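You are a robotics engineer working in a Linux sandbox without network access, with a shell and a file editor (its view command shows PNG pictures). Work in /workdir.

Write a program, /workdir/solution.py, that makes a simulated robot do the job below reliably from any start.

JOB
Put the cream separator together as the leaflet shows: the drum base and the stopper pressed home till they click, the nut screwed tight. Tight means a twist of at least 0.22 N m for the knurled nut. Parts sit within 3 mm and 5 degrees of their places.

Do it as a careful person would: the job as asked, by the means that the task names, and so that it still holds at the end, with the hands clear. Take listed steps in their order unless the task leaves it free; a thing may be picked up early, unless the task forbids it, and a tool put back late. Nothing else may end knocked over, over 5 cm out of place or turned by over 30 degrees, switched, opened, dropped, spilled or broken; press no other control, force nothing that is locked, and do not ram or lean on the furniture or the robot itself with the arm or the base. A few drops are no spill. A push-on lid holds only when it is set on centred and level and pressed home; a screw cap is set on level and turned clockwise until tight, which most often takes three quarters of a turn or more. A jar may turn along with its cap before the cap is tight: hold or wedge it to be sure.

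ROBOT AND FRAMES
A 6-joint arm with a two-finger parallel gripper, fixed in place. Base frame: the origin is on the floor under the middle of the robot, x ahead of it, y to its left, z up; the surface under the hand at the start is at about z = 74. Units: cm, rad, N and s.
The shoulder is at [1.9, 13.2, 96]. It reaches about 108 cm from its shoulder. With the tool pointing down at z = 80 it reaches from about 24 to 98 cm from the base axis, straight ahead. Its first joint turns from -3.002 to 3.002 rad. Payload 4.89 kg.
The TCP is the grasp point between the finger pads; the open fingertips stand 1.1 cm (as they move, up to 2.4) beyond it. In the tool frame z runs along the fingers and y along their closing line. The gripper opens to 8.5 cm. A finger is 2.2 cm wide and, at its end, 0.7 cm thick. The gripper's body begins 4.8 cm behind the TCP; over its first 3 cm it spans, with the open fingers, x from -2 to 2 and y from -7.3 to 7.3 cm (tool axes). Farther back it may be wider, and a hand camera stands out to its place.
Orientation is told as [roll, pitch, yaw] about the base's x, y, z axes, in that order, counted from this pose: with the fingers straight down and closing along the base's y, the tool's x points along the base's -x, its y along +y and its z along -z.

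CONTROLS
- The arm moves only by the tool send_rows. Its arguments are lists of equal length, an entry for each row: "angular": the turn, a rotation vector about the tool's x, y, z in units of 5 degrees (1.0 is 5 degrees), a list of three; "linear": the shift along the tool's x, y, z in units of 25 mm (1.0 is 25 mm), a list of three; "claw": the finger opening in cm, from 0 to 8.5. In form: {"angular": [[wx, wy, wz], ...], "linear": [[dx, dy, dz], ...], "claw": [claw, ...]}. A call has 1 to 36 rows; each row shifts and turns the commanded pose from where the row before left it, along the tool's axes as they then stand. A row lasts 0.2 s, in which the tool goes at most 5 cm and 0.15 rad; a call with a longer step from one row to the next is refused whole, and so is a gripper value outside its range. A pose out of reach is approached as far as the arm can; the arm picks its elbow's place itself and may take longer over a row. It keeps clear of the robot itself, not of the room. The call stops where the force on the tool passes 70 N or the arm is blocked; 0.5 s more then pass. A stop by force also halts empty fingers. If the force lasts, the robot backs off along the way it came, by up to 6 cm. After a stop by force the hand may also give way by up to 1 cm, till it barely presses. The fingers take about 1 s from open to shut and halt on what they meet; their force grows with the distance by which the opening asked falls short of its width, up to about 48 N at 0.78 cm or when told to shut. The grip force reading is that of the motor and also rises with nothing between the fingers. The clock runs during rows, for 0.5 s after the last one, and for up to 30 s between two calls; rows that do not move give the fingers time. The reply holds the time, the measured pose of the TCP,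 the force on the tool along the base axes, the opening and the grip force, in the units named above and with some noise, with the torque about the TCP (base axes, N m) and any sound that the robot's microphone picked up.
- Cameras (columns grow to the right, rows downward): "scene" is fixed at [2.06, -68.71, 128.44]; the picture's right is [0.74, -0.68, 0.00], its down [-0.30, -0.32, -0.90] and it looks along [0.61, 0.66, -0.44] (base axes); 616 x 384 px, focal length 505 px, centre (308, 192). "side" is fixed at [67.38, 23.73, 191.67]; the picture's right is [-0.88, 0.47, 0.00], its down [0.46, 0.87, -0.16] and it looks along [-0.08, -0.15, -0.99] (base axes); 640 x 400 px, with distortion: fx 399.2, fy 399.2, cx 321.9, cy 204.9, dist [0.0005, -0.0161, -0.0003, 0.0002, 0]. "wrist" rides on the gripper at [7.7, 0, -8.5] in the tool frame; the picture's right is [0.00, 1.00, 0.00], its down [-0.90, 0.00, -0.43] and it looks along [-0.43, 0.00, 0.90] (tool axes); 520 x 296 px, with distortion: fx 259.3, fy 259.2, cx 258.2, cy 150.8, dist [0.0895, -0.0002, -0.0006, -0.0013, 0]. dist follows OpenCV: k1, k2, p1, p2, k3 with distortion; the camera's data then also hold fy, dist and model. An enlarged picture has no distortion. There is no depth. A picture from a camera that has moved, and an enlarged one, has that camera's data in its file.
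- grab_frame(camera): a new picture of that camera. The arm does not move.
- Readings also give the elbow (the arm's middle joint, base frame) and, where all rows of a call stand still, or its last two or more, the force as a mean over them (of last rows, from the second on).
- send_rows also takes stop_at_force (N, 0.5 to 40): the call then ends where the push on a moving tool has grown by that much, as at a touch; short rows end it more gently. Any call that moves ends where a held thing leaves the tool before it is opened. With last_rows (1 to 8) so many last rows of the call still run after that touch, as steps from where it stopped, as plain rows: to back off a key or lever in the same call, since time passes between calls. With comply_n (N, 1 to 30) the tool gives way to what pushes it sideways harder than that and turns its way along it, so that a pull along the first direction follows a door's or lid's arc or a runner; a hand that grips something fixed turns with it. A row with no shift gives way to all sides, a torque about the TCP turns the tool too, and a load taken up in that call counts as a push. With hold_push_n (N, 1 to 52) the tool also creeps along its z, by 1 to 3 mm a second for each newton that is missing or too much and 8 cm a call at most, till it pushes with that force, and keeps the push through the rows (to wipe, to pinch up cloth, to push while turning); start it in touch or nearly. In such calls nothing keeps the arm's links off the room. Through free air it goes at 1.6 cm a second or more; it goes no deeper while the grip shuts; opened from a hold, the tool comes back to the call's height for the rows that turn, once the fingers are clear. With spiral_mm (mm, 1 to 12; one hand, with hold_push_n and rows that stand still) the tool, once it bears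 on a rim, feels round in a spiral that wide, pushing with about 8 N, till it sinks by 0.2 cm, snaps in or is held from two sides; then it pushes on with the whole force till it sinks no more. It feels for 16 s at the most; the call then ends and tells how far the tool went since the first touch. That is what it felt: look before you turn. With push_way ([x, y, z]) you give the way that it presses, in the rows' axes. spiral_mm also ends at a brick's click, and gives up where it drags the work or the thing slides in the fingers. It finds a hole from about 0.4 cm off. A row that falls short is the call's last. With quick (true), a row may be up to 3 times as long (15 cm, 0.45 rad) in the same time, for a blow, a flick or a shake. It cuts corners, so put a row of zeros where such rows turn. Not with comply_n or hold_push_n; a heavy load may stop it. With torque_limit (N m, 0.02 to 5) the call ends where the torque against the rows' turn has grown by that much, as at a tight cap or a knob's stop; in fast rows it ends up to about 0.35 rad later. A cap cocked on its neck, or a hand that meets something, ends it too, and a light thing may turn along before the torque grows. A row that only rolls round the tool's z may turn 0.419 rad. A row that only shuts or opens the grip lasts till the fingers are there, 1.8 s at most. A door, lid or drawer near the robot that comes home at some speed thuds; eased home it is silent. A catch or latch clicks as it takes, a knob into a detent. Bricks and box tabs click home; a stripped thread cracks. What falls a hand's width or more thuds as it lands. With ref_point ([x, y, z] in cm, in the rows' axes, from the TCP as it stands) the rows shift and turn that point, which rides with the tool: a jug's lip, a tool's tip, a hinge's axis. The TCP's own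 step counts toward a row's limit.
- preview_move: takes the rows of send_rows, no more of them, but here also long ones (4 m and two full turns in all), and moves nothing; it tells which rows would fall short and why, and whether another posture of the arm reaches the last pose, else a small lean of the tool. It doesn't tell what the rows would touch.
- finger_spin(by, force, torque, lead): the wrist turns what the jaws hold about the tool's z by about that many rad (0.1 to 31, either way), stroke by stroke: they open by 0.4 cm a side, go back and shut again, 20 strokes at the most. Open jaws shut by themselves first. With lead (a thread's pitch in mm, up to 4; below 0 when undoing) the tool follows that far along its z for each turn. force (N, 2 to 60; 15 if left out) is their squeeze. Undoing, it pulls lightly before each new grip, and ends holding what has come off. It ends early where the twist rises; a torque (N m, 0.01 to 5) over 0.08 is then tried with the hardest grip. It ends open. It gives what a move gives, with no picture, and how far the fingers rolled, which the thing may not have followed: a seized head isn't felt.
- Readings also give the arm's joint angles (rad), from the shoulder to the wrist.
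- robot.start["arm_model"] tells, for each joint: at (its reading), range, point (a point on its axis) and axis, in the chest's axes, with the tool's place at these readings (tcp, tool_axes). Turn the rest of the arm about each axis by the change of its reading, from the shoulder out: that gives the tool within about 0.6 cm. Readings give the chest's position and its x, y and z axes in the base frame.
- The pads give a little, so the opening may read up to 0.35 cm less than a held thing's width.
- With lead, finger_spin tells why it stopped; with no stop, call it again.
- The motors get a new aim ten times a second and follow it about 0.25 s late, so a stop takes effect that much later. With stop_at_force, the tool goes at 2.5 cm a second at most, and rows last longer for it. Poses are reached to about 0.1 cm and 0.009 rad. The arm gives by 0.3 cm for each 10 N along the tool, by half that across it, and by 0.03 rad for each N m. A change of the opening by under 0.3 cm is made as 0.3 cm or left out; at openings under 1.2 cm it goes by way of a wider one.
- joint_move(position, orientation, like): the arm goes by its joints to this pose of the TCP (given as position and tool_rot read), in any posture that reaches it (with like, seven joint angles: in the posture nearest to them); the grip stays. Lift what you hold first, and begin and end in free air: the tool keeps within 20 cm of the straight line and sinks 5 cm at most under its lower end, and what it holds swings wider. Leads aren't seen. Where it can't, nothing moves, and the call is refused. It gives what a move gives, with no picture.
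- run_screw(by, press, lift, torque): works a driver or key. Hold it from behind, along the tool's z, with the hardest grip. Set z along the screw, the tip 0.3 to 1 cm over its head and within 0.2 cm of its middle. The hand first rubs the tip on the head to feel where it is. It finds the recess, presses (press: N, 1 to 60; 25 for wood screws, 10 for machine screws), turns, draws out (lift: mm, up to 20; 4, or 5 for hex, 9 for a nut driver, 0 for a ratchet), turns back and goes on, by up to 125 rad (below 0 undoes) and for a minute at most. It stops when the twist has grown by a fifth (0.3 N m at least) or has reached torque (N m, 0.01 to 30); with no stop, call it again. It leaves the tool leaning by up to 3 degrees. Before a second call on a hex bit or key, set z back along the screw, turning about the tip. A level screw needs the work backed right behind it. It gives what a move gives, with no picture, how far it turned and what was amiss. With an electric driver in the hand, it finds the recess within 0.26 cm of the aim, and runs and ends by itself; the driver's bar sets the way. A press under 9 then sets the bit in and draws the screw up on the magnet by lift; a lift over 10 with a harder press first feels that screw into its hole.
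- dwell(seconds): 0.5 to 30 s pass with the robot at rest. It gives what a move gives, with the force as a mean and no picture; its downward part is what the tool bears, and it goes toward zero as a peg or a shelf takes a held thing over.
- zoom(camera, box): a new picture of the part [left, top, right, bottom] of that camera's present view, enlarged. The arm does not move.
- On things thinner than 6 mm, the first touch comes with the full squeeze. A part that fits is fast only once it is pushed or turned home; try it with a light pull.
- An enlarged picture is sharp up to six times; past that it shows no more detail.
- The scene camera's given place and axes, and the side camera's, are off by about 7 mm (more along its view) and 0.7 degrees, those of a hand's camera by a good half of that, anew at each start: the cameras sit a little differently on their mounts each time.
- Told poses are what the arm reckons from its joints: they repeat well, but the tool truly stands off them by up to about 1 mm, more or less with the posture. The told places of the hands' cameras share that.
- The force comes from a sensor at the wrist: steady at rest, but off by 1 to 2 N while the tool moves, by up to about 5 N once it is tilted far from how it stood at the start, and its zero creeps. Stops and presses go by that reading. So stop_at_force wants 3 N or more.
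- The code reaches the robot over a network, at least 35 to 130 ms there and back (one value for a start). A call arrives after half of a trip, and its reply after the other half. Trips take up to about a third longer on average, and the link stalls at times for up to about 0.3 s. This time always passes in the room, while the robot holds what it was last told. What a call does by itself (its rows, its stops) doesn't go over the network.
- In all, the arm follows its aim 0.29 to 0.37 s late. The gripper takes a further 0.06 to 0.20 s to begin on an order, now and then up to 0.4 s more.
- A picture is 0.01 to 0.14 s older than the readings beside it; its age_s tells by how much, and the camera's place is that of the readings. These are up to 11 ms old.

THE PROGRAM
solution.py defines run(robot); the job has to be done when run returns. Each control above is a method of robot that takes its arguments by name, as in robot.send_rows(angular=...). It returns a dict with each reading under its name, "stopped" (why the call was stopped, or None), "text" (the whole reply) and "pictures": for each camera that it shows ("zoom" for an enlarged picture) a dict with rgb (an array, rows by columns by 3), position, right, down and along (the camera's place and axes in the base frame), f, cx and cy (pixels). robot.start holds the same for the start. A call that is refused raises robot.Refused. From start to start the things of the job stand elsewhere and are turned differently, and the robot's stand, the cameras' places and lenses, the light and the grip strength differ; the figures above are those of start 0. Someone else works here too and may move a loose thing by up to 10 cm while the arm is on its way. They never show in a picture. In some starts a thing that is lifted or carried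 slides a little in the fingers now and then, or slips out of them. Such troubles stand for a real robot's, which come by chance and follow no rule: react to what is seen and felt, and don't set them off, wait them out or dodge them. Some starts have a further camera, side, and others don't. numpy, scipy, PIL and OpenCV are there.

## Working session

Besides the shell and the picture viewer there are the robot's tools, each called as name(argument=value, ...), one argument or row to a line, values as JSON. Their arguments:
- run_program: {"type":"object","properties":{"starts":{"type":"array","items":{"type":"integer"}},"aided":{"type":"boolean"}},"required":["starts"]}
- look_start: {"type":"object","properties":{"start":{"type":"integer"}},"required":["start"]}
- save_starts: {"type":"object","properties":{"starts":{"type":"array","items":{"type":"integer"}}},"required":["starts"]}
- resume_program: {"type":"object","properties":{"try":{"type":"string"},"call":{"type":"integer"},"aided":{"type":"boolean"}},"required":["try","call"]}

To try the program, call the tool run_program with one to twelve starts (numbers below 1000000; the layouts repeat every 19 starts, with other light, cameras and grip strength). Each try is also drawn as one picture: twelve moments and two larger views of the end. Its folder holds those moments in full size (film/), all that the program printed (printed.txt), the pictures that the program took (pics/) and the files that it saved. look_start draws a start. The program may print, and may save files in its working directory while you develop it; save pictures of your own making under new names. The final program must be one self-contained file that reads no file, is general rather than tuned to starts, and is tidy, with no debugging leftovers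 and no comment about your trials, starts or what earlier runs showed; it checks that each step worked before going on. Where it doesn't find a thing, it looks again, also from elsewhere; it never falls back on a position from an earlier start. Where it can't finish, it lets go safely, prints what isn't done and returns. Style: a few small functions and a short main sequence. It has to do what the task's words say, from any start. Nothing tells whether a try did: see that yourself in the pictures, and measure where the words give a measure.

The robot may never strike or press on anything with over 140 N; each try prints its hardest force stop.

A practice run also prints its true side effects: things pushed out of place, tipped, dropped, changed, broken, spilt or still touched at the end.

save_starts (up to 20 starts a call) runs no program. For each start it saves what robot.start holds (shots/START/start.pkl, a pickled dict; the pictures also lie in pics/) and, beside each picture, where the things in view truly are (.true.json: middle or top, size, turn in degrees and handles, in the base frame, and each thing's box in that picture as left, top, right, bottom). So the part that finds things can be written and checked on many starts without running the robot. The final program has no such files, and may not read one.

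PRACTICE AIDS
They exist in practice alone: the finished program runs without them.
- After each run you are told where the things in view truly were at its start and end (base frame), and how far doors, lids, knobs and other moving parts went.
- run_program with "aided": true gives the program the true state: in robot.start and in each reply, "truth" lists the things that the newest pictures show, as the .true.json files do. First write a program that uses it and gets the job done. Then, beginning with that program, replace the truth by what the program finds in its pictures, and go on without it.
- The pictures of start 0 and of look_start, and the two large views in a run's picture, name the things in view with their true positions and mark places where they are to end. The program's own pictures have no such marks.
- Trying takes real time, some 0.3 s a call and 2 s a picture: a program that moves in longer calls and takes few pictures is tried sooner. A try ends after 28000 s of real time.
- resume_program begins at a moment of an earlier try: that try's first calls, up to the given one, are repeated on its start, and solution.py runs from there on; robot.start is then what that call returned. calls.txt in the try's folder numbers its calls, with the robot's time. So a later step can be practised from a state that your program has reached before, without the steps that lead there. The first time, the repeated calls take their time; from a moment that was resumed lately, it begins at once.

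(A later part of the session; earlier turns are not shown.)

```bash
cd /workdir && cat src/e_find.py src/f_plan.py
```

```text
# ---------------------------------------------------------------- finding things on the table

TILE, SEEN = 6.0, 0.45
ON_PEG, ON_RAILS = pose((0, 0, 2.14)), pose((0, 0, 1.68))
LYING = pose((0, 0, 0.95), 0, np.radians(84.5)) @ pose(-SHAPES["stopper"].middle)
RESTS = {"cone disc": [ON_PEG, pose()], "top disc": [ON_PEG, pose()], "sealing ring": [ON_RAILS, pose()], "stopper": [LYING]}


def best_view(views, thing, cover):
    """The view that shows the thing most centrally, as a list of one or none."""
    def off_centre(view):
        size = np.array(view.rgb.shape[1::-1])
        room = size / 2 - min(thing.shape.bound, 8) * view.pixels_per_cm(thing.middle) * 0.6
        return np.max(np.abs(view.project(thing.middle) - size / 2) / np.maximum(room, 1))
    clear = (view for view in sorted(views, key=off_centre)
             if off_centre(view) < 1.25 and showing(view, apply(thing.T, thing.shape.hull()), cover).mean() > 0.6)
    return list(itertools.islice(clear, 1))


def coloured_area(view, thing, colour):
    """How many square cm of a colour show round the thing."""
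    scale = view.pixels_per_cm(thing.middle)
    low, high = (np.int_(view.project(thing.middle) + side * (thing.shape.bound + TILE / 2) * scale).clip(0) for side in (-1, 1))
    return view.tint(colour)[low[1]:high[1], low[0]:high[0]].sum() / scale ** 2


def overlaps(thing, others):
    return any(np.linalg.norm((thing.middle - other.middle)[:2]) < 0.7 * (thing.shape.radius + other.shape.radius)
               for other in others if other.shape.colour)


def aim_pipe(views, spout, cover):
    """Turns a spout so that its pipe lies where the pictures show it."""
    def score(guess):
        body = spout.moved(guess.T @ pose(yaw=np.pi))
        return search(best_view(views, guess.pipe, cover), guess.pipe, np.zeros(6), 0.5, [*cover, body], by_colour=True)[1]
    return max((spout.moved(spout.T @ pose(yaw=yaw)) for yaw in np.radians(range(0, 360, 4))), key=score)


def sighting(views, thing, cover):
    """Looks for the thing within half a tile of its pose; returns a rating and the thing."""
    lying, handed = lean(thing.T) > 1, bool(thing.shape.annex)
    seen = best_view(views, thing, [other for other in cover if not other.shape.colour])
    if not seen or coloured_area(seen[0], thing, thing.shape.colour) < 3 or coloured_area(seen[0], thing, "wood") < 25:
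        return 0, thing
    thing, score = search(seen, thing, (TILE / 2, TILE / 2, 0, 0, 0, np.pi * lying), 0.3, cover, by_colour=True)
    seen = score > 0.25 and not overlaps(thing, cover) and best_view(views, thing, cover)
    if not seen:
        return 0, thing
    if handed:
        thing = aim_pipe(views, thing, cover)
    thing, score = search(seen, thing, (0.6, 0.6, 0, 0, 0, 0.1 * (lying or handed)), 0.2, cover, by_colour=True)
    fitted, share = fit(seen, thing, (0.5, 0.5, 0.3, 0, 0, 0.1 * (lying or handed)), cover, (0.3, 0.2, 0.1))
    on_wood = seen[0].share_round("wood", apply(fitted.T, thing.shape.hull()), 1.5)
    in_colour = seen[0].share_of(thing.shape.colour, visible_skin(seen[0], fitted, cover))
    ray = fitted.middle - seen[0].T[:3, 3]
    return ((score + share) / 2 * min(on_wood / 0.55, 1) * min(in_colour / (0.2 if thing.shape.colour == "pale" else 0.45), 1),
            thing.moved(shifted(fitted.T, ray * (thing.middle - fitted.middle)[2] / ray[2])))


def find(views, name, count, table, known):
    """Up to `count` parts of this name that aren't among the known things."""
    tiles = [pose((x, y, table)) for x in np.arange(27, 112, TILE) for y in np.arange(-69, 70, TILE)]
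    found = []
    for rest in RESTS.get(name, [pose()]):
        rated = [sighting(views, Thing(name, tile @ rest), known + found) for tile in tiles if len(found) < count]
        for rating, thing in sorted(rated, key=lambda pair: -pair[0]):
            if rating > SEEN and len(found) < count and not overlaps(thing, found):
                found.append(thing)
    return found


def find_leaflet(views, table):
    guesses = [Thing("leaflet", pose((x, y, table))) for x in (75, 90, 105) for y in range(-45, 46, 15)]
    leaflet = max((search(views, guess, (7.5, 7.5, 0, 0, 0, 0.5), 1.2) for guess in guesses), key=lambda pair: pair[1])[0]
    leaflet, score = search(views, leaflet, (2, 2, 0, 0, 0, 0.1), 0.5)
    return [leaflet] if score > 0.6 else []


class Bench:
    """What is known of the table: the fixtures, the loose parts and the separator as far as it is built."""

    EASIEST_FIRST = ["milk bowl", "float chamber", "skim milk spout", "cream spout", "hood", "drum base", "float", "nut",
                     "top disc", "cone disc", "sealing ring", "stopper"]

    def __init__(self, table):
        self.table, self.fixtures, self.loose, self.stack = table, [], [], []

    @property
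    def things(self):
        return self.fixtures + self.loose + self.stack

    def but(self, thing):
        return [other for other in self.things if other is not thing]

    def top(self):
        return max(thing.T[2, 3] + thing.shape.height for thing in self.stack)

    def forget(self, thing):
        self.loose = [other for other in self.loose if other is not thing]

    def take_stock(self, views, wanted):
        """Forgets the loose parts that the views show to be gone, and searches them for the wanted ones that are missing."""
        for thing in self.loose:
            if best_view(views, thing, self.but(thing)):
                rating, seen = sighting(views, thing, self.but(thing))
                if rating < SEEN or apart(seen.T, thing.T) > 1:
                    self.forget(thing)
        found = []
        for name in self.EASIEST_FIRST:
            missing = wanted.count(name) - [thing.name for thing in self.loose].count(name)
            found += find(views, name, missing, self.table, self.things + found)
        self.loose += found
        self.note_supports(views, [thing for thing in found if thing.T[2, 3] > self.table + 1.4])

    def note_supports(self, views, parts):
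        """Notes the rack or the pegs that these parts rest on."""
        def fixture(name, at, spans):
            guess = Thing(name, pose((*at[:2], self.table)))
            self.fixtures = [other for other in self.fixtures if other.name != name]
            self.fixtures.append(search(views, guess, spans, 0.2, self.loose)[0])
        pegs = [part.T[:3, 3] for part in parts if "disc" in part.name]
        self.fixtures += [Thing("peg", pose((*at[:2], self.table))) for at in pegs]
        if len(pegs) > 5:
            fixture("peg board", (np.min(pegs, 0) + np.max(pegs, 0)) / 2, (1, 1, 0, 0, 0, np.pi / 2))
        for part in parts:
            if part.name == "sealing ring":
                fixture("rack", part.middle, (0.6, 0.6, 0, 0, 0, np.pi))


# ---------------------------------------------------------------- planning grasps and routes

Grip = namedtuple("Grip", "offset height low width opening tilts", defaults=[(0, 12, -12, 24, -24, 36, -36)])
Grip.__doc__ = """How a part is held: the jaws' distance from its axis, the heights of the contact and of the fingertips over its
foot, its width there, the opening to come with, and the tool's possible tilts about the closing line in degrees."""
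GRIPS = {
    "drum base": Grip(0, 6.9, 5.9, 1.8, 4.5),
    "sealing ring": Grip(3.14, 0.17, -0.15, 0.45, 1.7, (42,)),
    "cone disc": Grip(0, 0.03, -0.4, 5.6, 6.9, (0,)),
    "top disc": Grip(0, 0.03, -0.4, 5.6, 6.9, (0,)),
    "hood": Grip(0, 5.5, 5.05, 3.6, 5.5),
    "nut": Grip(0, 0.7, 0.25, 3.36, 5.3, (0,)),
    "skim milk spout": Grip(4.67, 5.4, 5.1, 0.6, 1.8),
    "cream spout": Grip(4.67, 3.82, 3.52, 0.6, 1.8),
    "float chamber": Grip(5.21, 3.1, 2.3, 0.4, 1.8),
    "float": Grip(0, 1.1, 0.75, 4.8, 6.2),
    "milk bowl": Grip(7.77, 6, 5, 0.4, 2),
    "stopper": Grip(0, 7, None, 2.38, 3.7, (45, -45, 56, -56, 67, -67, 34, -34, 88, -88, 115, -115)),
}
HOVER, TALLEST = 6.0, 8.0


def pinch(grip, tilt):
    """The tool's pose for a grip at the origin that closes along y. A tilted finger bears with its lower corner."""
    if grip.low is None:
        return drawn_back(tool_pose((0, 0, grip.height), 0, tilt), tip_reach(grip.width) - 1)
    rise, slope, sign = grip.height - grip.low, max(abs(tilt), 1e-6), np.copysign(1, tilt)
    corner = min(rise / np.sin(slope), 2.2) / np.cos(slope) / 2 - rise * np.tan(slope)
    return tool_pose((sign * corner, 0, grip.low), 0, tilt) @ pose((sign * 1.1, 0, -tip_reach(grip.width)))


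def grasps(part, table):
    """The tool's possible poses in the part's frame, each with a cost."""
    grip = GRIPS[part.name]
    corners = [(x, y * (grip.opening / 2 + 0.7), tip_reach(grip.width)) for x in (-1.1, 1.1) for y in (-1, 1)]
    for tilt, side, azimuth in itertools.product(grip.tilts, {-grip.offset, grip.offset}, range(0, 360, 15)):
        grasp = pose(yaw=np.radians(azimuth)) @ shifted(pinch(grip, np.radians(tilt)), (0, side, 0))
        T = part.T @ grasp
        too_deep = max(table + 0.05 - apply(T, corners)[:, 2].min(), 0) / max(-T[2, 2], 0.01)
        if T[2, 2] < -0.5 and too_deep < 0.9:
            yield drawn_back(grasp, too_deep), 0.05 * abs(abs(tilt) - grip.tilts[0]) + 2 * (tilt * grip.tilts[0] < 0) + too_deep


def hand_balls(width):
    """Balls (x, y, z, radius) in the tool frame that cover the hand and its camera."""
    tip, half = tip_reach(width), width / 2
    jaw = [(x, half + 0.35, tip - 0.35, 0.35) for x in (-0.8, 0, 0.8)]
    jaw += [(x, half + 0.7, tip - back, 0.65) for x in (-0.5, 0.5) for back in (1.3, 2.2, 3.1)]
    jaw += [(x, half + 1.6, -2.4, 1.3) for x in (-0.7, 0.7)] + [(x, min(half + 3, 5.7), -4.4, 1.7) for x in (-0.4, 0.4)]
    jaw += [(0, y, z, 2.3) for y in (0, 2.5, 4.2 + 0.3 * half) for z in (-6.9, -8.8)] + [(0, 0.6, -10, 2.5)]
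    body = [(0, 0, z, 4.2) for z in (-12, -15, -18, -21, -24)] + [(8, 0, -10, 2.6), (5, 0, -11, 2), (-4.2, 0, -10, 2.5)]
    return np.array(jaw + [(x, -y, z, r) for x, y, z, r in jaw] + body)


def gaps(centres, radii, things):
    """For each row of balls, its least distance from the things."""
    gap = np.full(centres.shape[:-1], 9.0)
    for thing in things:
        near = np.linalg.norm(centres - thing.middle, axis=-1) < thing.shape.bound + 12
        if near.any():
            gap[near] = np.minimum(gap[near], thing.distance(centres[near]))
    return (gap - radii).min(-1)


def room(arm, poses, balls, things):
    """For each tool pose, the clearance of the balls and of the arm from the things (-9 out of reach), and the height of
    the lowest ball."""
    stands = [arm.posture(T) for T in poses]
    links = [np.r_[np.linspace(*stand.chain[:2], 6), stand.chain[2:]] for stand in stands]
    centres = np.concatenate([[apply(T, balls[:, :3]) for T in poses], links], axis=1)
    radii = np.r_[balls[:, 3], np.full(len(links[0]), 6.0)]
    return np.where([stand.ok for stand in stands], gaps(centres, radii, things), -9), (centres[..., 2] - radii).min(1)


def crowding(gap, least, ample):
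    """The cost of a clearance."""
    return np.inf if gap < least else 3 * max(1 - gap / ample, 0) ** 2


def plan_grasp(arm, bench, part, goals, shunned=()):
    """The cheapest grasp that has room both where the part lies and at one of its goals, as (cost, grasp, goal).
    The goal is None if the part can only be taken up, and the grasp too if not even that."""
    balls, others = hand_balls(GRIPS[part.name].opening), bench.but(part)
    picks = []
    for grasp, cost in grasps(part, bench.table):
        T = part.T @ grasp
        gap, lowest = room(arm, [T, drawn_back(T, 2), drawn_back(T, HOVER), raised(T, 4), raised(T, TALLEST + 2)], balls, others)
        own = gaps(np.array([apply(drawn_back(T, back), balls[:, :3]) for back in (0, 1, 2)]), balls[:, 3], [part])
        if lowest.min() > bench.table - 0.1 and own.min() > -0.1:
            cost += crowding(gap.min(), 0.05, 2) + 0.15 * abs(arm.angles(T)[0] - arm.angles(arm.aim)[0])
            picks.append((cost + sum(2 * (np.abs(twist(inverse(T) @ old)).max() < 0.7) for old in shunned), grasp))
    picks.sort(key=lambda pick: pick[0])
    best = (np.inf, picks[0][1] if picks and picks[0][0] < np.inf else None, None)
    for cost, grasp in picks:
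        for goal in goals if cost < best[0] else ():
            T = goal @ grasp
            gap = room(arm, [T, raised(T, max(bench.top() + 2 - goal[2, 3], 2)), drawn_back(T, HOVER)], balls, others)[0]
            total = cost + crowding(gap.min(), -0.3, 1) + 0.15 * abs(arm.angles(T)[0] - arm.angles(part.T @ grasp)[0])
            total += 2 * max(abs(arm.posture(T).spin) - 2.2, 0)
            if total < best[0]:
                best = (total, grasp, goal)
    return best


def plan_route(arm, bench, goal, balls):
    """Two waypoints that take the hand up, across over everything on the table, and down to the goal."""
    def cost(first, second):
        waypoints = [shifted(arm.aim, first), shifted(goal, second)]
        legs = [arm.way(A, B, 2.5) for A, B in zip([arm.aim] + waypoints, waypoints + [goal])]
        gap, lowest = room(arm, [arm.aim] + sum(legs, []), balls, bench.things)
        across = slice(len(legs[0]), len(legs[0]) + len(legs[1]) + 1)
        low = max(bench.table + TALLEST + 1.5 - lowest[across].min(), 0)
        tight = crowding(gap.min(), min(gap[0], gap[-1], 0.5) - 0.3, 1) + 10 * crowding(gap[across].min(), 0, 3)
        return tight + 3 * low + 0.1 * (np.linalg.norm(first) + np.linalg.norm(second)), waypoints

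    best = (np.inf, None)
    rises = sorted(itertools.product((0, 2, 5, 9, 14, 20, 27), repeat=2), key=sum)
    detours = np.random.default_rng(0).uniform((-20, -20, 0), (15, 20, 25), (150, 2, 3))
    for first, second in [np.outer(pair, UP) for pair in rises] + list(detours):
        if 0.1 * (np.linalg.norm(first) + np.linalg.norm(second)) < best[0]:
            best = min(best, cost(first, second), key=lambda route: route[0])
    if best[1] is None:
        raise Trouble("there is no free way for the hand")
    return best[1]
```

```bash
cd /workdir && cat src/g_job.py
```

```text
# ---------------------------------------------------------------- the leaflet's steps

Step = namedtuple("Step", "name level drop turn", defaults=[0, None])
Step.__doc__ = """A part, the height of its foot over the housing's, the height over its seat at which it is let go and, for a spout,
its bearing from the cord in degrees."""
STEPS = [Step("drum base", 8.35), Step("sealing ring", 8.92, 1.33),
         *[Step("cone disc", 9.13 + 0.375 * k, max(1.4 - 0.375 * k, 0.1)) for k in range(7)], Step("top disc", 11.73, 0.1),
         Step("hood", 9.29), Step("nut", 15.35), Step("skim milk spout", 7.87, turn=110), Step("cream spout", 12.88, turn=-110),
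         Step("float chamber", 16.27), Step("float", 17.6), Step("milk bowl", 19.27), Step("stopper", 20.47)]
SURVEY = [(x, y) for row, x in enumerate((45, 68, 90)) for y in (48, 16, -16, -48)[::(-1) ** row]]
SECOND_SURVEY = [(x, y) for row, x in enumerate((38, 58, 78, 98)) for y in (-56, -28, 0, 28, 56)[::(-1) ** row]]
CLICKING, TIGHT, ATTEMPTS = ("drum base", "stopper"), 0.33, 5


class Worker:
    """Looks, reaches and handles; `held` is the part in the hand, in the tool frame."""

    def __init__(self, robot):
        self.arm = Arm(robot)
        self.eye, self.bench = Eye(self.arm), Bench(74.0)
        self.held, self.last_seen, self.shunned, self.todo = None, None, [], list(STEPS)

    # -- moving

    def balls(self):
        balls = hand_balls(max(self.arm.width, self.arm.claw))
        if self.held:
            balls = np.r_[balls, np.insert(apply(self.held.T, self.held.shape.hull()), 3, 0.3, axis=1)]
        return balls

    def travel(self, goal):
        self.arm.move(*plan_route(self.arm, self.bench, goal, self.balls()), goal, step=2.5 if self.held else 4.0)

    def go_to_see(self, target, distance, yaw, slants):
        """Takes the camera to the first free place from which it sees the target; tells whether there was one."""
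        poses = [self.eye.aimed(target, distance, yaw + turn, np.radians(slant)) for turn in (0, 0.8, -0.8, 1.6, -1.6) for slant in slants]
        free = np.flatnonzero(room(self.arm, poses, self.balls(), self.bench.things)[0] > 2.5)
        if len(free):
            self.travel(poses[free[0]])
        return len(free) > 0

    # -- looking

    def survey(self, spots, slant=0):
        slants = slant + np.array([0, 8, -8, 16, -16, 24, 32, 40])
        return [self.eye.wide() for x, y in spots
                if self.go_to_see(np.array([x, y, self.bench.table]), 56, 0.7 * np.arctan2(y, x - self.arm.shoulder[0]), slants)]

    def close_up(self, thing, margin=0.8):
        return self.eye.close_up(apply(thing.T, thing.shape.hull(margin)))

    def get_bearings(self):
        """Finds the housing, sets the camera right on it and takes stock of the table."""
        bench, views = self.bench, []
        self.arm.claw = 8.5
        self.arm.move(raised(self.arm.aim, max(bench.table + 38 - self.arm.aim[2, 3], 0)))
        for spots, slant in ((SURVEY, 0), (SECOND_SURVEY, 15)):
            views += self.survey(spots, slant)
            bench.fixtures = find_leaflet(views, bench.table)
            bench.stack = find(views, "housing", 1, bench.table, bench.fixtures)
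            if bench.stack:
                break
        else:
            raise Trouble("the housing is not to be seen")
        bench.stack = [self.measure_housing(bench.stack[0])]
        bench.table = bench.stack[0].T[2, 3]
        bench.take_stock(views, [step.name for step in self.todo])

    def measure_housing(self, housing):
        views, top = [], apply(housing.T, (0, 0, housing.shape.height))
        stands = [(15, 40, 0, 0), (16, 12, -4, 0), (18, -18, 0, 0), (38, -15, 0, 12), (38, 12, -10, 0), (38, 35, 0, -12)]
        for k, yaw in enumerate((-1.8, -0.6, 0.6, 1.8)):
            for distance, slant, *aside in stands[k % 2::2][::(-1) ** k]:
                if self.go_to_see(top + apply(pose(yaw=yaw), (*aside, 0)), distance, yaw, [slant]):
                    views.append(self.close_up(housing, 1.5))
        housing = calibrate(self.eye, views, housing)
        lugs = search(views, Thing("lugs", housing.T), (0, 0, 0, 0, 0, np.pi / 2), 0.1, [housing])[0]
        lugs = fit(views, lugs, (0, 0, 0, 0, 0, 0.02), [housing])[0]
        label = ring(6.35, 4, 60)[0][26:35]
        return max((housing.moved(lugs.T @ pose(yaw=yaw)) for yaw in (0, np.pi)), key=lambda guess: sum(
            view.share_of("blue", apply(guess.T, label)[showing(view, apply(guess.T, label), [guess])]) for view in views))

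    def locate(self, name):
        """A loose part of this name. Looks where a part went missing and, if none is known, all over and from other places."""
        for spots, slant in (([self.last_seen] * (self.last_seen is not None), 0), (SURVEY, 0), (SECOND_SURVEY, 15)):
            if spots:
                self.bench.take_stock(self.survey(spots, slant), [step.name for step in self.todo])
            parts = [part for part in self.bench.loose if part.name == name]
            if parts:
                return min(parts, key=lambda part: apart(part.T, self.bench.stack[0].T))
        raise Trouble(f"the {name} is not to be seen")

    def look_round(self, thing, slants, extra=0.0):
        """Close-ups of a thing from the side and from above."""
        yaw, distance = self.arm.angles(self.arm.aim)[0], 10 + 2.4 * np.abs(thing.shape.hull()[:, 0]).max() + extra
        return [self.close_up(thing, 1.5) for slant in slants if self.go_to_see(thing.middle, distance, yaw, (slant, 12))]

    def sight(self, part):
        """Sets a loose part's pose right from close by, and from more sides if it doesn't seem to lie flat."""
        views, cover = [self.close_up(part, 1.5)], self.bench.but(part)
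        turn = 0.1 * (lean(part.T) > 1 or bool(part.shape.annex))
        seen, share = match(views, part, (1.2, 1.2, 0, 0, 0, turn), 0.15, (0.3, 0.3, 0.05, 0, 0, turn), cover)
        note("sight", views, seen, share, cover, part)
        if 0.25 < share < 0.6:
            views += self.look_round(seen, (30, -20), 6)
            seen, share = match(views, seen, (0.6, 0.6, 0.6, 0.15, 0.15, turn), 0.15, (0.3, 0.3, 0.3, 0.1, 0.1, turn), cover)
            note("study", views, seen, share, cover, part)
        if share < 0.42:
            self.bench.forget(part)
            raise Trouble(f"the {part.name} is not where it was")
        part.T = seen.T

    def check_hold(self):
        """Sees how the held part sits in the fingers."""
        part, cover = self.held.moved(self.arm.T @ self.held.T), self.bench.things
        view, turn = self.close_up(part, 1.2), 0.1 * bool(part.shape.annex)
        for spans, step in (((0.24, 0.24, 0.36, 0, 0, turn), 0.12), ((0.6, 0.6, 0.9, 0.2, 0.2, 0), 0.2)):
            seen, share = match([view], part, spans, step, (0.3, 0.3, 0.3, 0.1, 0.1, turn), cover)
            note("hold", [view], seen, share, cover, part)
            if share > 0.55:
                self.held = seen.moved(inverse(self.arm.T) @ seen.T)
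                return
        raise Trouble(f"the {part.name} doesn't sit right in the fingers")

    def inspect(self, step):
        """Looks at the separator from two sides. Returns the step's part as it is seen there, or None."""
        stack, part = [thing for thing in self.bench.stack if thing.name != step.name], Thing(step.name, self.seat(step))
        views = self.look_round(part, (28, -5), max(self.bench.top() - part.middle[2], 0.3 * part.shape.height))
        if step.turn is not None:
            part = aim_pipe([self.eye.close_up(part.middle + ring(13, 0, 12)[0])], part, stack)
        turn, above = 0.1 * (step.turn is not None), max(self.bench.top() - part.T[2, 3], 1) / 2
        tries = [(part, (0.45, 0.45, 0.15, 0, 0, turn)), (part.moved(raised(part.T, above)), (0.4, 0.4, above, 0.3, 0.3, 0))]
        for guess, spans in tries:
            seen, share = match(views, guess, spans, 0.15, (0.3, 0.3, 0.3, 0.1, 0.1, turn), stack)
            note("inspect", views, seen, share, stack, part)
            if share > 0.55:
                return seen
        return None

    # -- handling

    def seat(self, step):
        return self.bench.stack[0].T @ pose((0, 0, step.level), np.radians(step.turn or 0))

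    def goals(self, step, part):
        """The poses in which the part may be set on. Discs keep their bearing, so that they nest alike."""
        seat = raised(self.seat(step), step.drop)
        if step.name == "stopper":
            seat[:2, 3] = self.bench.stack[-1].T[:2, 3]
        if step.turn is not None:
            return [seat]
        turns = [0] if "disc" in step.name else np.radians(range(0, 360, 30))
        return [pose(seat[:3, 3], heading(part.T) + turn) for turn in turns]

    def pick(self, part, goals):
        """Takes the part up; returns the goal that suits the grasp."""
        arm, grip, self.last_seen = self.arm, GRIPS[part.name], part.middle[:2]
        for seen in (False, True):
            _, grasp, goal = plan_grasp(arm, self.bench, part, goals, self.shunned)
            if grasp is None:
                raise Trouble(f"there is no room to take the {part.name}")
            arm.claw, hover = grip.opening, drawn_back(part.T @ grasp, HOVER)
            if np.linalg.norm(twist(inverse(arm.aim) @ hover) * np.repeat((1, 6), 3)) > 1.5:
                self.travel(hover)
            if not seen:
                self.sight(part)
        T = part.T @ grasp
        self.shunned.append(T)
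        self.bench.forget(part)
        arm.settle(drawn_back(T, 3.5))
        if arm.feel(T, 6):
            if np.linalg.norm(arm.T[:3, 3] - T[:3, 3]) > 0.3:
                raise Trouble(f"something is in the way at the {part.name}")
            arm.move(raised(arm.aim, 0.08))
        if not 0.3 * grip.width < arm.grip(0) < grip.width + 0.5:
            raise Trouble(f"the fingers missed the {part.name}")
        self.held = part.moved(inverse(arm.T) @ part.T)
        arm.move(raised(arm.aim, 4), step=1)
        self.check_hold()
        return goal

    def carry_over(self, goal):
        """Brings the held part right over its goal, just clear of the separator."""
        over = raised(goal, max(self.bench.top() + 1.5 - goal[2, 3], 1.5))
        self.travel(over @ inverse(self.held.T))
        self.check_hold()
        self.arm.settle(over @ inverse(self.held.T))

    def height_over(self, goal):
        return (self.arm.T @ self.held.T)[2, 3] - goal[2, 3]

    def lower(self, goal, force=6):
        return self.arm.feel(goal @ inverse(self.held.T), force)

    def slide_on(self, goal, slack, force=12, spirals=(3, 3, 4)):
        """Lowers the held part to within `slack` of the goal, giving way sideways and feeling round if it bears on a rim.
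        Returns by how much it falls short."""
        arm = self.arm
        self.lower(goal)
        note("lowered", self.height_over(goal), arm)
        for options in [{"comply_n": 2}] + [{"spiral_mm": size} for size in spirals]:
            if self.height_over(goal) > slack:
                arm.press(force, 6, **options)
                note("pressed", self.height_over(goal), arm)
            if self.height_over(goal) > slack:
                arm.move(raised(arm.aim, 0.5))
                self.lower(pose(np.r_[(arm.T @ self.held.T)[:2, 3] - goal[:2, 3], 0] / 2) @ goal)
                note("on", self.height_over(goal), arm)
        return self.height_over(goal) - slack

    def push_in(self, step, goal):
        """Puts a part that clicks onto its socket, trying round about without dragging the socket along, and presses it home."""
        arm = self.arm
        for aside in [np.zeros(3), *ring(0.5, 0, 6)[0]]:
            spot = shifted(goal, aside - 0.2 * UP)
            arm.move(raised(spot, self.height_over(spot) + 0.4) @ inverse(self.held.T))
            if self.slide_on(spot, 0.9, spirals=()) < 0:
                break
            arm.move(raised(arm.aim, 0.4))
        else:
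            raise Trouble(f"the {step.name} doesn't go into its socket")
        arm.press(20, 6, comply_n=2)
        note("in hand", self.height_over(goal), self.arm)
        self.let_go()
        if "snap" not in arm.heard:
            self.click_home(step, goal)

    def let_go(self, opening=None):
        arm = self.arm
        arm.grip(opening or arm.width + 1.1)
        self.held = None
        arm.move(drawn_back(arm.aim, HOVER), step=1.5)

    def click_home(self, step, goal):
        """Presses on the part's top with shut fingers, harder and harder, until it clicks."""
        arm, top = self.arm, apply(goal, (0, 0, SHAPES[step.name].height))
        T = drawn_back(tool_pose(top, arm.angles(arm.aim)[0]), tip_reach(0))
        arm.claw = 0.0
        arm.move(raised(arm.aim, 2), raised(T, 6))
        arm.settle(raised(T, 2))
        arm.feel(raised(T, -0.3))
        for force in (15, 25, 35, 45, 52):
            if "snap" not in arm.heard:
                arm.press(force)
                note("click", force, arm.T[2, 3] - T[2, 3], arm)
        arm.move(raised(T, 4), step=1.5)
        if "snap" not in arm.heard:
            raise Trouble(f"the {step.name} didn't click")

    def screw_tight(self, goal):
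        arm = self.arm
        self.lower(raised(goal, 0.4), 4)
        note("nut on", self.height_over(goal), arm)
        for _ in range(4):
            reply = arm.read(arm.robot.finger_spin(by=25, force=20, torque=TIGHT, lead=1.5))
            arm.aim, arm.claw = arm.T, arm.width
            note("spun", self.height_over(goal), arm)
            if "torque asked" in (reply["stopped"] or ""):
                return self.let_go(GRIPS["nut"].opening)
        self.let_go(GRIPS["nut"].opening)
        raise Trouble("the nut doesn't get tight")

    def lay_ring(self, level):
        """Lowers the ring with its far side dipped into the groove first, as the fingers don't fit in there."""
        pinch = apply(level @ inverse(self.held.T), (0, 0, tip_reach(0.5) - 0.5))
        across = unit((level[:3, 3] - pinch) * [1, 1, 0])
        dipped = nudge(np.r_[pinch + 0.08 * across, np.radians(7) * np.cross(UP, across)]) @ shifted(level, -pinch)
        self.lower(raised(level, 2.5))
        self.arm.settle(raised(dipped, 1.8) @ inverse(self.held.T), step=1)
        if self.lower(raised(dipped, -0.3), 3):
            self.arm.move(raised(self.arm.aim, 0.15))
        note("ring", self.height_over(dipped), self.arm)
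        self.let_go(1.2)

    def tamp_ring(self, seat, seen):
        """Presses the high side of a cocked ring into the groove with the corner of one finger."""
        arm, high = self.arm, np.arctan2(-seen.T[1, 2], -seen.T[0, 2])
        poses = [pose(seat[:3, 3], high - side * np.pi / 2) @ tool_pose((0, side * 4.3, 0.45), 0, np.radians(42)) @ pose((1.1, 0, -tip_reach(1.8)))
                 for side in (-1, 1)]
        T = max(poses, key=lambda T: room(arm, [raised(T, 3), drawn_back(T, HOVER)], hand_balls(1.8), self.bench.things)[0].min())
        arm.claw = 1.8
        self.travel(raised(T, 9))
        arm.settle(raised(T, 2.5))
        arm.feel(T, 4)
        note("tamp", arm.T[2, 3] - T[2, 3], arm)
        arm.move(raised(T, 9))

    def set_on(self, step, goal):
        if goal is None:
            raise Trouble(f"the {step.name} can only be set on from a better place")
        self.carry_over(goal)
        self.arm.heard = ""
        if step.name == "sealing ring":
            self.lay_ring(goal)
        elif step.name == "nut":
            self.screw_tight(goal)
        elif step.name in CLICKING:
            self.push_in(step, goal)
        else:
            disc = "disc" in step.name
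            if (self.slide_on(goal, 0.5, 6, (3,)) if disc else self.slide_on(raised(goal, -0.2), 0.35)) > 0.4:
                raise Trouble(f"the {step.name} doesn't go onto its seat")
            self.let_go()

    def seated(self, step, part):
        error = twist(inverse(self.seat(step)) @ part.T)
        return (np.abs(error[:3]).max() < 0.22 and lean(part.T) < np.radians(4)
                and (step.turn is None or abs(error[5]) < np.radians(2.5)))

    def put_down(self):
        """Sets the held part down on a free spot of the table."""
        arm, bench, held = self.arm, self.bench, self.held
        arm.move(raised(arm.aim, max(bench.top() + 1.5 - (arm.T @ held.T)[2, 3], 0) * (apart(arm.T @ held.T, bench.stack[0].T) < 3)), step=1)
        spots = np.array([(x, y, bench.table) for x in range(44, 75, 3) for y in range(-39, 40, 3)])
        free = gaps(spots[:, None] + UP, 0, bench.things) - 0.05 * np.linalg.norm(spots - arm.T[:3, 3], axis=1)
        rest = RESTS.get(held.name, [pose()])[-1]
        poses = [pose(spot, yaw) @ rest @ inverse(held.T) for spot in spots[np.argsort(-free)[:12]] for yaw in np.radians(range(0, 360, 45))]
        T = poses[np.argmax(room(arm, poses, self.balls(), bench.things)[0].clip(None, 4) - [0.3 * abs(arm.posture(T).spin) for T in poses])]
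        self.travel(raised(T, 4))
        arm.feel(raised(T, -1), 4)
        self.last_seen = (T @ held.T)[:2, 3]
        self.let_go()

    def recover(self):
        """Frees the hand after something went wrong, and notes where the part was last."""
        arm = self.arm
        arm.rest()
        if self.held and arm.width > 0.3 * GRIPS[self.held.name].width:
            self.put_down()
        else:
            if self.held:
                self.last_seen = (arm.T @ self.held.T)[:2, 3]
            self.held, arm.claw = None, max(arm.claw, arm.width + 1.5 * (arm.claw == 0))
            arm.move(drawn_back(arm.aim, 3), step=1.5)

    def install(self, step):
        """Puts the step's part in its place and sees that it sits there, with some more attempts if it doesn't."""
        self.shunned, self.last_seen, on_top, seat = [], None, None, self.seat(step)
        for _ in range(ATTEMPTS):
            try:
                if on_top and step.name == "sealing ring" and on_top.T[2, 3] < seat[2, 3] + 1.5:
                    self.tamp_ring(seat, on_top)
                else:
                    part = on_top or self.locate(step.name)
                    self.set_on(step, self.pick(part, self.goals(step, part)))
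                on_top, self.last_seen = self.inspect(step), seat[:2, 3]
                if step.name in CLICKING or on_top and self.seated(step, on_top):
                    return self.bench.stack.append(on_top or Thing(step.name, seat))
                print(f"The {step.name} is not in its place yet.")
            except Trouble as trouble:
                print(f"Going over it again, as {trouble}.")
                note("trouble", self.arm)
                self.recover()
                on_top = self.last_seen is not None and np.linalg.norm(self.last_seen - seat[:2, 3]) < 7 and self.inspect(step)
        raise Trouble(f"the {step.name} could not be put in place")

    def square_up(self):
        """Sees that the bowl still stands centred, and takes it back by the stopper if it doesn't."""
        arm, (step, last) = self.arm, STEPS[-2:]
        for _ in range(3):
            bowl = self.inspect(step)
            if bowl is None:
                break
            if self.seated(step, bowl):
                return
            off = (self.seat(step) - bowl.T)[:3, 3] * [1, 1, 0]
            T = drawn_back(tool_pose(apply(self.seat(last), (0, 0, 6.5)) - off, arm.angles(arm.aim)[0]), tip_reach(2.4))
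            arm.claw = 4.0
            self.travel(raised(T, HOVER))
            arm.settle(T, step=1)
            arm.grip(0)
            arm.move(shifted(arm.aim, off + 0.1 * UP))
            arm.move(raised(arm.aim, -0.1))
            self.let_go()
        raise Trouble("the bowl doesn't sit centred")

    def stand_clear(self):
        """Sets down what the hand holds and takes it up and away."""
        if self.held:
            self.recover()
        self.arm.move(raised(self.arm.aim, np.clip(self.bench.table + 42 - self.arm.aim[2, 3], 0, 25)))


def run(robot):
    worker = Worker(robot)
    try:
        worker.get_bearings()
        note("bench", worker)
        while worker.todo:
            worker.install(worker.todo[0])
            worker.todo.pop(0)
        worker.square_up()
        print("The separator is put together.")
    except (Trouble, robot.Refused) as trouble:
        print(f"Stopped, as {trouble}. Not put on: {', '.join(step.name for step in worker.todo) or 'nothing'}.")
    try:
        worker.stand_clear()
    except (Trouble, robot.Refused) as trouble:
        print(f"The hand is not clear, as {trouble}.")
```

```bash
cd /workdir && cat build.sh dev/hook.py dev/ed.py dev/dv.py dev/shp.py dev/x6.py dev/t8.py dev/x3.py; ls runs | tail -20; ls dev
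```

```text
#!/bin/bash
# dev build: sources + hooks (+ an experiment)
cd /workdir; cat src/*.py dev/hook.py "$@" > solution.py; python3 -c "exec(open('solution.py').read())"


# ---- dev hooks
import pickle, time
from PIL import Image
_N = [0]
import builtins
def _out(*a):
    with open('notes.txt','a') as f: builtins.print(*a, file=f)
def print(*a): _out(*a); builtins.print(*[str(x)[:110] for x in a])
_KNOWN = ('t','position','tool_rot','force','wrist_torque','width','grip_force','joint angles','elbow','chest position','chest axes','mean force')
def ps(T): return np.r_[T[:3,3], np.degrees(T[:2,2]), np.degrees(heading(T))].round(2).tolist()
def snap(tag, view, things=(), cover=()):
    im = (255*(view.rgb/255.)**0.8).astype('uint8')
    for th in things:
        p, t = visible_edges(view, th, cover)
        if not len(p): continue
        uv, n = view.trace(p, t); off = view.edge_offsets(uv, n, 3); tol=max(.7,.02*view.pixels_per_cm(th.middle))
        for q, o in zip(uv, off): cv2.circle(im, tuple(np.round(q).astype(int).tolist()), 1, (0,255,0) if abs(o) < tol else (255,0,255), -1)
    _N[0] += 1
    cv2.putText(im, '%d %s' % (_N[0], tag), (4, 16), 0, 0.5, (255, 255, 0), 1)
    Image.fromarray(im).save('d%03d.jpg' % _N[0], quality=88)
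def dump(v): return dict(rgb=v.rgb, f=v.f, centre=v.centre, told=v.told, tool=v.tool, width=v.width)
def _fmt(a):
    if isinstance(a, Arm):
        r = a.reply
        return '[t%.0f F%s w%.2f %s %s]' % (r['t'], r['force'], r['width'], (r['stopped'] or '').replace('the force on the tool changed by as much as was asked','touch').replace('stopped in row ','')[:50], [l[:110] for l in r['text'].split('\n') if l.split(':')[0] not in _KNOWN and not l.startswith(('joints allow', 'stopped'))] or '')
    if isinstance(a, (float, np.floating)): return '%.2f' % a
    if isinstance(a, np.ndarray): return str(a.round(4).tolist())
    return str(a)
def note(tag, *a):
    if a and isinstance(a[0], list) and len(a) == 5:
        views, seen, share, cover, was = a
        _LOG.append((tag, seen.name, seen.T, [(v.number, v.tool, v.width) for v in views], [(c.name, c.T) for c in cover], share, views[0].eye.correction if views else None)); pickle.dump(_LOG, open('fits.pkl', 'wb'))
        for v in views: snap(tag + ' ' + seen.name + ' %.2f' % share, v, [seen], cover)
        _out('#%d' % _N[0], tag, seen.name, '%.2f' % share, 'd', (seen.T[:3,3]-was.T[:3,3]).round(2).tolist(), 'rot', np.degrees(twist(seen.T @ inverse(was.T))[3:]).round(1).tolist())
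    elif tag == 'bench':
        w = a[0]
        _out('corr', twist(w.eye.correction).round(4).tolist(), 'housing', ps(w.bench.stack[0].T), 'loose', len(w.bench.loose), 't', w.arm.reply['t'])
        pickle.dump(dict(corr=w.eye.correction, table=w.bench.table, shoulder=w.arm.shoulder, aim=w.arm.aim, **{k: [(t.name, t.T) for t in getattr(w.bench, k)] for k in ('fixtures', 'loose', 'stack')}), open('bench.pkl', 'wb'))
    else:
        _out('  ', tag, *map(_fmt, a))
_LOG, _Z, _zoom = [], [0], Eye.zoom
def _counted(self, box):
    v = _zoom(self, box); v.number = _Z[0]; _Z[0] += 1
    return v
Eye.zoom = _counted
def sub(f,a,b,n=1):
    f={'a':'src/a_arm.py','b':'src/b_eye.py','c':'src/c_shapes.py','d':'src/d_fit.py','e':'src/e_find.py','f':'src/f_plan.py','g':'src/g_job.py'}.get(f,f)
    s=open(f).read(); assert s.count(a)>=1,(f,a); open(f,'w').write(s.replace(a,b) if n==0 else s.replace(a,b,n))
def between(f,a,b,new):
    f={'a':'src/a_arm.py','b':'src/b_eye.py','c':'src/c_shapes.py','d':'src/d_fit.py','e':'src/e_find.py','f':'src/f_plan.py','g':'src/g_job.py'}.get(f,f)
    s=open(f).read(); i=s.index(a); j=s.index(b,i) if b else len(s); open(f,'w').write(s[:i]+new+s[j:])
"""offline helpers"""
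import pickle, sys, glob, time
from types import SimpleNamespace as NS
from PIL import Image
for f in sorted(glob.glob('/workdir/src/[a-y]_*.py')): exec(compile(open(f).read(), f, 'exec'))
def note(*a): pass
def mkview(pic, T, width, corr=None):
    eye = NS(arm=NS(T=T, width=width), correction=np.eye(4) if corr is None else corr)
    return View(pic, eye)
def draw(view, things, scale=2, gamma=0.8, cover=()):
    im = cv2.resize((255*(view.rgb/255.)**gamma).astype('uint8'), None, fx=scale, fy=scale, interpolation=cv2.INTER_CUBIC)
    for th in things:
        p, t = visible_edges(view, th, cover)
        if not len(p): continue
        uv, n = view.trace(p, t); off = view.edge_offsets(uv, n, 3); tol=max(.7,.02*view.pixels_per_cm(th.middle))
        for q, o in zip(uv, off): cv2.circle(im, tuple(np.round((q+.5)*scale-.5).astype(int).tolist()), 1, (0,255,0) if abs(o) < tol else (255,0,255), -1)
    return im
def sheet(ims, out='/workdir/pics/a.png', cols=3):
    h=max(i.shape[0] for i in ims); w=max(i.shape[1] for i in ims); M=np.zeros((h*((len(ims)+cols-1)//cols), w*cols, 3),'uint8')
    for k,i in enumerate(ims): M[k//cols*h:k//cols*h+i.shape[0], k%cols*w:k%cols*w+i.shape[1]]=i
    Image.fromarray(M).save(out)
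def ps(T): return np.r_[T[:3,3], np.degrees(T[:2,2]), np.degrees(heading(T))].round(2).tolist()
import json
TN={'drum hood':'hood','yellow float':'float'}
def true_pose(t):
    n=TN.get(t['name'],t['name']); yaw=np.radians(t['yaw']); c=np.array(t['centre'],float); c[2]=t['foot_top_z'][0]
    off={'skim milk spout':3.0,'cream spout':2.25}.get(n,0); c[:2]-=off*np.array([np.cos(yaw),np.sin(yaw)])
    return n,pose(c,yaw)
def start_view(s):
    d=pickle.load(open(f'/workdir/shots/{s}/start.pkl','rb')); p=dict(d['pictures']['wrist'])
    K=np.array([[p['f'],0,p['cx']],[0,p['fy'],p['cy']],[0,0,1]]); p['rgb']=cv2.undistort(p['rgb'],K,p['dist'])
    return mkview(p,tool_pose(d['position'],*d['tool_rot'][::-1]),8.5),[true_pose(t) for t in json.load(open(f'/workdir/shots/{s}/pics/000_wrist.true.json'))['things']]
def load_survey(s, run='019'):
    d=pickle.load(open(f'/workdir/runs/{run}_start{s}/log.pkl','rb')); eye=NS(arm=NS(T=None,width=8.5),correction=np.eye(4)); views=[]
    for v in d['views']:
        eye.arm.T=v['tool']; t=v['told']
        views.append(View(dict(rgb=v['rgb'],f=v['f'],cx=v['centre'][0]+.5,cy=v['centre'][1]+.5,position=t[:3,3],right=t[:3,0],down=t[:3,1],along=t[:3,2]),eye))
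    return views, eye
def truth(s):
    out=[]
    for cam in ('side','scene','wrist'):
        try: ts=json.load(open(f'/workdir/shots/{s}/pics/000_{cam}.true.json'))['things']
        except Exception: continue
        for t in ts:
            n,T=true_pose(t)
            if not any(n==m and apart(T,U)<1 for m,U in out): out.append((n,T))
    return out
def load_pics(run, corr=None):
    """the zoom pictures of a run, with the tool pose from the nominal mount"""
    eye=NS(arm=NS(T=None,width=8.5),correction=np.eye(4) if corr is None else corr); out=[]
    st=pickle.load(open('/workdir/shots/0/start.pkl','rb')); mount=inverse(tool_pose(st['position'],*st['tool_rot'][::-1]))@camera_pose(st['pictures']['wrist'])
    for f in sorted(glob.glob(f'/workdir/runs/{run}/pics/*_zoom.json')):
        p=json.load(open(f)); p['rgb']=np.array(Image.open(f[:-4]+'png').convert('RGB')); eye.arm.T=camera_pose(p)@inverse(mount); out.append(View(p,eye))
    return out,eye
def undump(v, eye):
    eye.arm.T=v['tool']; eye.arm.width=v['width']; t=v['told']
    return View(dict(rgb=v['rgb'],f=v['f'],cx=v['centre'][0]+.5,cy=v['centre'][1]+.5,position=t[:3,3],right=t[:3,0],down=t[:3,1],along=t[:3,2]),eye)
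def new_eye(corr=None): return NS(arm=NS(T=None,width=8.5),correction=np.eye(4) if corr is None else corr)
def offline_worker(path):
    st=pickle.load(open('/workdir/shots/0/start.pkl','rb')); w=Worker(NS(start=st)); d=pickle.load(open(path,'rb')); w.bench.table=d['table']
    for k in ('fixtures','loose','stack'): setattr(w.bench,k,[Thing(n,T) for n,T in d[k]])
    return w
"""joint refinement of a shape's circles over logged fits: shp.py name run..."""
exec(open('dev/dv.py').read())
_pc={}
def logged(run, name, tags=None):
    fits=pickle.load(open(f'runs/{run}/fits.pkl','rb')); files=sorted(glob.glob(f'runs/{run}/pics/*_zoom.json')); out=[]
    for tag,n,T,vs,cover,share,corr in fits:
        if n!=name or (tags and tag not in tags) or not vs: continue
        eye=new_eye(corr); views=[]
        for k,tool,width in vs:
            p=json.load(open(files[k])); p['rgb']=np.array(Image.open(files[k][:-4]+'png').convert('RGB')); eye.arm.T=tool; eye.arm.width=width; views.append(View(p,eye))
        out.append(NS(run=run,tag=tag,thing=Thing(n,T),views=views,cover=[Thing(a,b) for a,b in cover if a in SHAPES],share=share))
    return out
def refine(L, name, reach=0.1, fixz=0):
    sh=SHAPES[name]; n=len(sh.circles); A=np.eye(2*n)/0.15**2; A[2*fixz+1,2*fixz+1]=1e8; b=np.zeros(2*n); stat=[[] for _ in range(n)]
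    for e in L:
        J=[];R=[];K=[]
        for v in e.views:
            p,t=visible_edges(v,e.thing,e.cover)
            if len(p)<15: continue
            uv,nm=v.trace(p,t); sc=v.pixels_per_cm(e.thing.middle)
            pull=np.stack([((v.project(p+.01*a)-uv)*nm).sum(1)/.01 for a in np.eye(3)],1); loc=apply(inverse(e.thing.T),p); rz=np.c_[np.hypot(*loc[:,:2].T),loc[:,2]]
            d=np.linalg.norm(rz[:,None]-sh.circles,axis=2); k=np.where(d.min(1)<1e-4,d.argmin(1),-1); S=np.zeros((len(p),2*n)); rad=unit(loc*[1,1,0])@e.thing.T[:3,:3].T
            for i in np.flatnonzero(k>=0): S[i,2*k[i]]=pull[i]@rad[i]; S[i,2*k[i]+1]=pull[i]@e.thing.T[:3,2]
            off=v.edge_offsets(uv,nm,max(2,round(reach*sc))); J.append(np.c_[pull,np.cross(p-e.thing.middle,pull),S]/sc); R.append(off/sc); K.append(k)
        if not J: continue
        J,R,K=map(np.concatenate,(J,R,K))
        for i in range(n): stat[i]+=list(R[K==i])
        ok=np.isfinite(R); J,R=J[ok],R[ok]; w=1/.03**2/(1+(R/.05)**2)**2*.1
        H=J.T*w@J; g=J.T*w@R; H[:6,:6]+=np.diag(1/np.array([.1,.1,.1,.02,.02,.02])**2); P=np.linalg.inv(H[:6,:6])
        A+=H[6:,6:]-H[6:,:6]@P@H[:6,6:]; b+=g[6:]-H[6:,:6]@P@g[:6]
    d=np.linalg.solve(A,b).reshape(-1,2); sd=np.sqrt(np.diag(np.linalg.inv(A))).reshape(-1,2)
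    for c,x,s,st in zip(sh.circles,d,sd,stat):
        st=np.array(st); print(' ',c,'->',(c+x).round(3),'sd',s.round(3),'n',len(st),'found %.2f good %.2f'%(np.isfinite(st).mean() if len(st) else 0,(np.abs(st)<.025).mean() if len(st) else 0))
    return d
exec(open('dev/shp.py').read())
RUNS=('024_start0','025_start1','025_start2','025_start3')
for name in ('stopper','skim milk spout','cream spout'):
  for r in RUNS:
    out=[]
    for e in logged(r,name):
        turn=.1*bool(e.thing.shape.annex); th=e.thing
        if e.tag=='sight':
            turn=.1; th=th.moved(raised(th.T,74.02+(.95 if name=='stopper' else th.shape.height/2)-th.middle[2]))
        sp={'sight':((1.2,1.2,0,0,0,turn),.15,(.3,.3,.05,0,0,turn)),'hold':((.24,.24,.36,0,0,turn),.12,(.3,.3,.3,.1,.1,turn)),'inspect':((.45,.45,.15,0,0,turn),.15,(.3,.3,.3,.1,.1,turn))}[e.tag]
        th,s=match(e.views,th,*sp,e.cover); out.append('%s %.2f>%.2f'%(e.tag[0],e.share,s))
    print(name[:5],r[-1],' '.join(out))
exec(open('dev/dv.py').read())
for s in sys.argv[1:]:
    w=offline_worker(s if '/' in s else f'dev/bench/{s}.pkl'); b=w.bench; out=[]; t0=time.time()
    for step in STEPS:
        part=w.locate(step.name); cost,g,goal=plan_grasp(w.arm,b,part,w.goals(step,part)); tag=''
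        if g is not None and goal is None: tag='/MOVE'
        elif g is not None:
            T=part.T@g; tag='/%d'%np.degrees(np.arccos(-T[2,2])) if T[2,2]>-.999 else ''
            try:
                plan_route(w.arm,b,drawn_back(T,HOVER),hand_balls(GRIPS[step.name].opening)); w.arm.aim=raised(T,4); b.forget(part); w.held=part.moved(inverse(g)); w.arm.width=w.arm.claw=GRIPS[step.name].width
                over=raised(goal,max(b.top()+1.5-goal[2,3],1.5))@g
                plan_route(w.arm,b,over,w.balls()); w.arm.aim=over
            except Trouble as e: tag+=' NOWAY%d'%bool(w.held)
            w.held=None
        b.forget(part); b.stack.append(Thing(step.name,w.seat(step))); w.arm.aim=raised(w.arm.aim,10)
        if cost>1 or tag: out.append('%s %.1f%s'%(step.name.replace('float ch','ch')[:5],cost,tag))
    print(s,'%.0fs'%(time.time()-t0),' | '.join(out))
exec(open('dev/shp.py').read())
def mk(rs,rh,Ls,Lh,c0,c1,c2): return Shape("dark", [(0, 0), (rs-c0, 0, 1), (rs, c0, 3), (rs, Ls), (rh-c1, Ls, 1), (rh, Ls+c1, 3), (rh, Ls+Lh-c2,1), (rh-c2, Ls+Lh, 1), (0, Ls+Lh)])
L=sum([logged(r,'stopper') for r in ('024_start0','025_start1','025_start2','025_start3')],[])
L=[L[i] for i in (0,1,2,7,8,9,11,12,13,15,20,23,25,28)]
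p=np.array([.6,1.2,6.3,2.0,.2,.25,.2]); SHAPES['stopper']=mk(*p)
for e in L:
    e.fr={'sight':(.3,.3,.08,0.01,0.01,.1),'hold':(.3,.3,.3,.1,.1,.1),'inspect':(.3,.3,.3,.1,.1,0)}[e.tag]
    e.thing=match(e.views,Thing('stopper',e.thing.T),(.9,.9,0,0,0,.1) if e.tag=='sight' else (.4,.4,.6,0,0,0),.12,e.fr,e.cover)[0]
def score(p,keep=False):
    sh=mk(*p); out=[]
    for e in L:
        th,s=fit(e.views,Thing('stopper',e.thing.T,sh),e.fr,e.cover); out.append(s)
        if keep: e.thing=th
    if keep: print(p.round(3),np.mean(out).round(3),np.round(out,2),flush=True)
    return np.mean(out)
best=score(p,True)
for step in (1,1,.5,.5):
    for i,d in enumerate((.03,.03,.12,.08,.05,.05,.05)):
        for s in (1,-1):
            while True:
                q=p.copy(); q[i]+=s*d*step; v=score(q)
                if v>best+1e-4: best,p=v,q
                else: break
    best=score(p,True)
for e in L: print(e.run,e.tag,ps(e.thing.T))
sheet([draw(e.views[0],[e.thing],1,cover=e.cover)[:,110:410] for e in L],cols=7)
021_start0
021_start8
022_start0
023_start0
024_start0
025_start1
025_start2
025_start3
026_start10
026_start11
026_start12
026_start13
026_start14
026_start17
026_start4
026_start5
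026_start6
026_start7
026_start8
026_start9
bench
dv.py
e1.py
e10.py
e2.py
e3.py
e4.py
e5.py
e6.py
e7.py
e8.py
e8a.py
e8b.py
e8c.py
e8d.py
e8e.py
e8f.py
e8g.py
e9.py
ed.py
hook.py
last.sh
m1.pkl
m1.py
m2.pkl
m2.py
m3.pkl
m3.py
m4.pkl
m4.py
m5.py
m6.py
meas.py
shp.py
t1.py
t2.py
t3.py
t4.py
t5.py
t6.py
t7.py
t8.py
u.py
x0.py
x1.py
x2.py
x3.py
x4.py
x5.py
x6.py
x7.py
x8.py
x9.py
```

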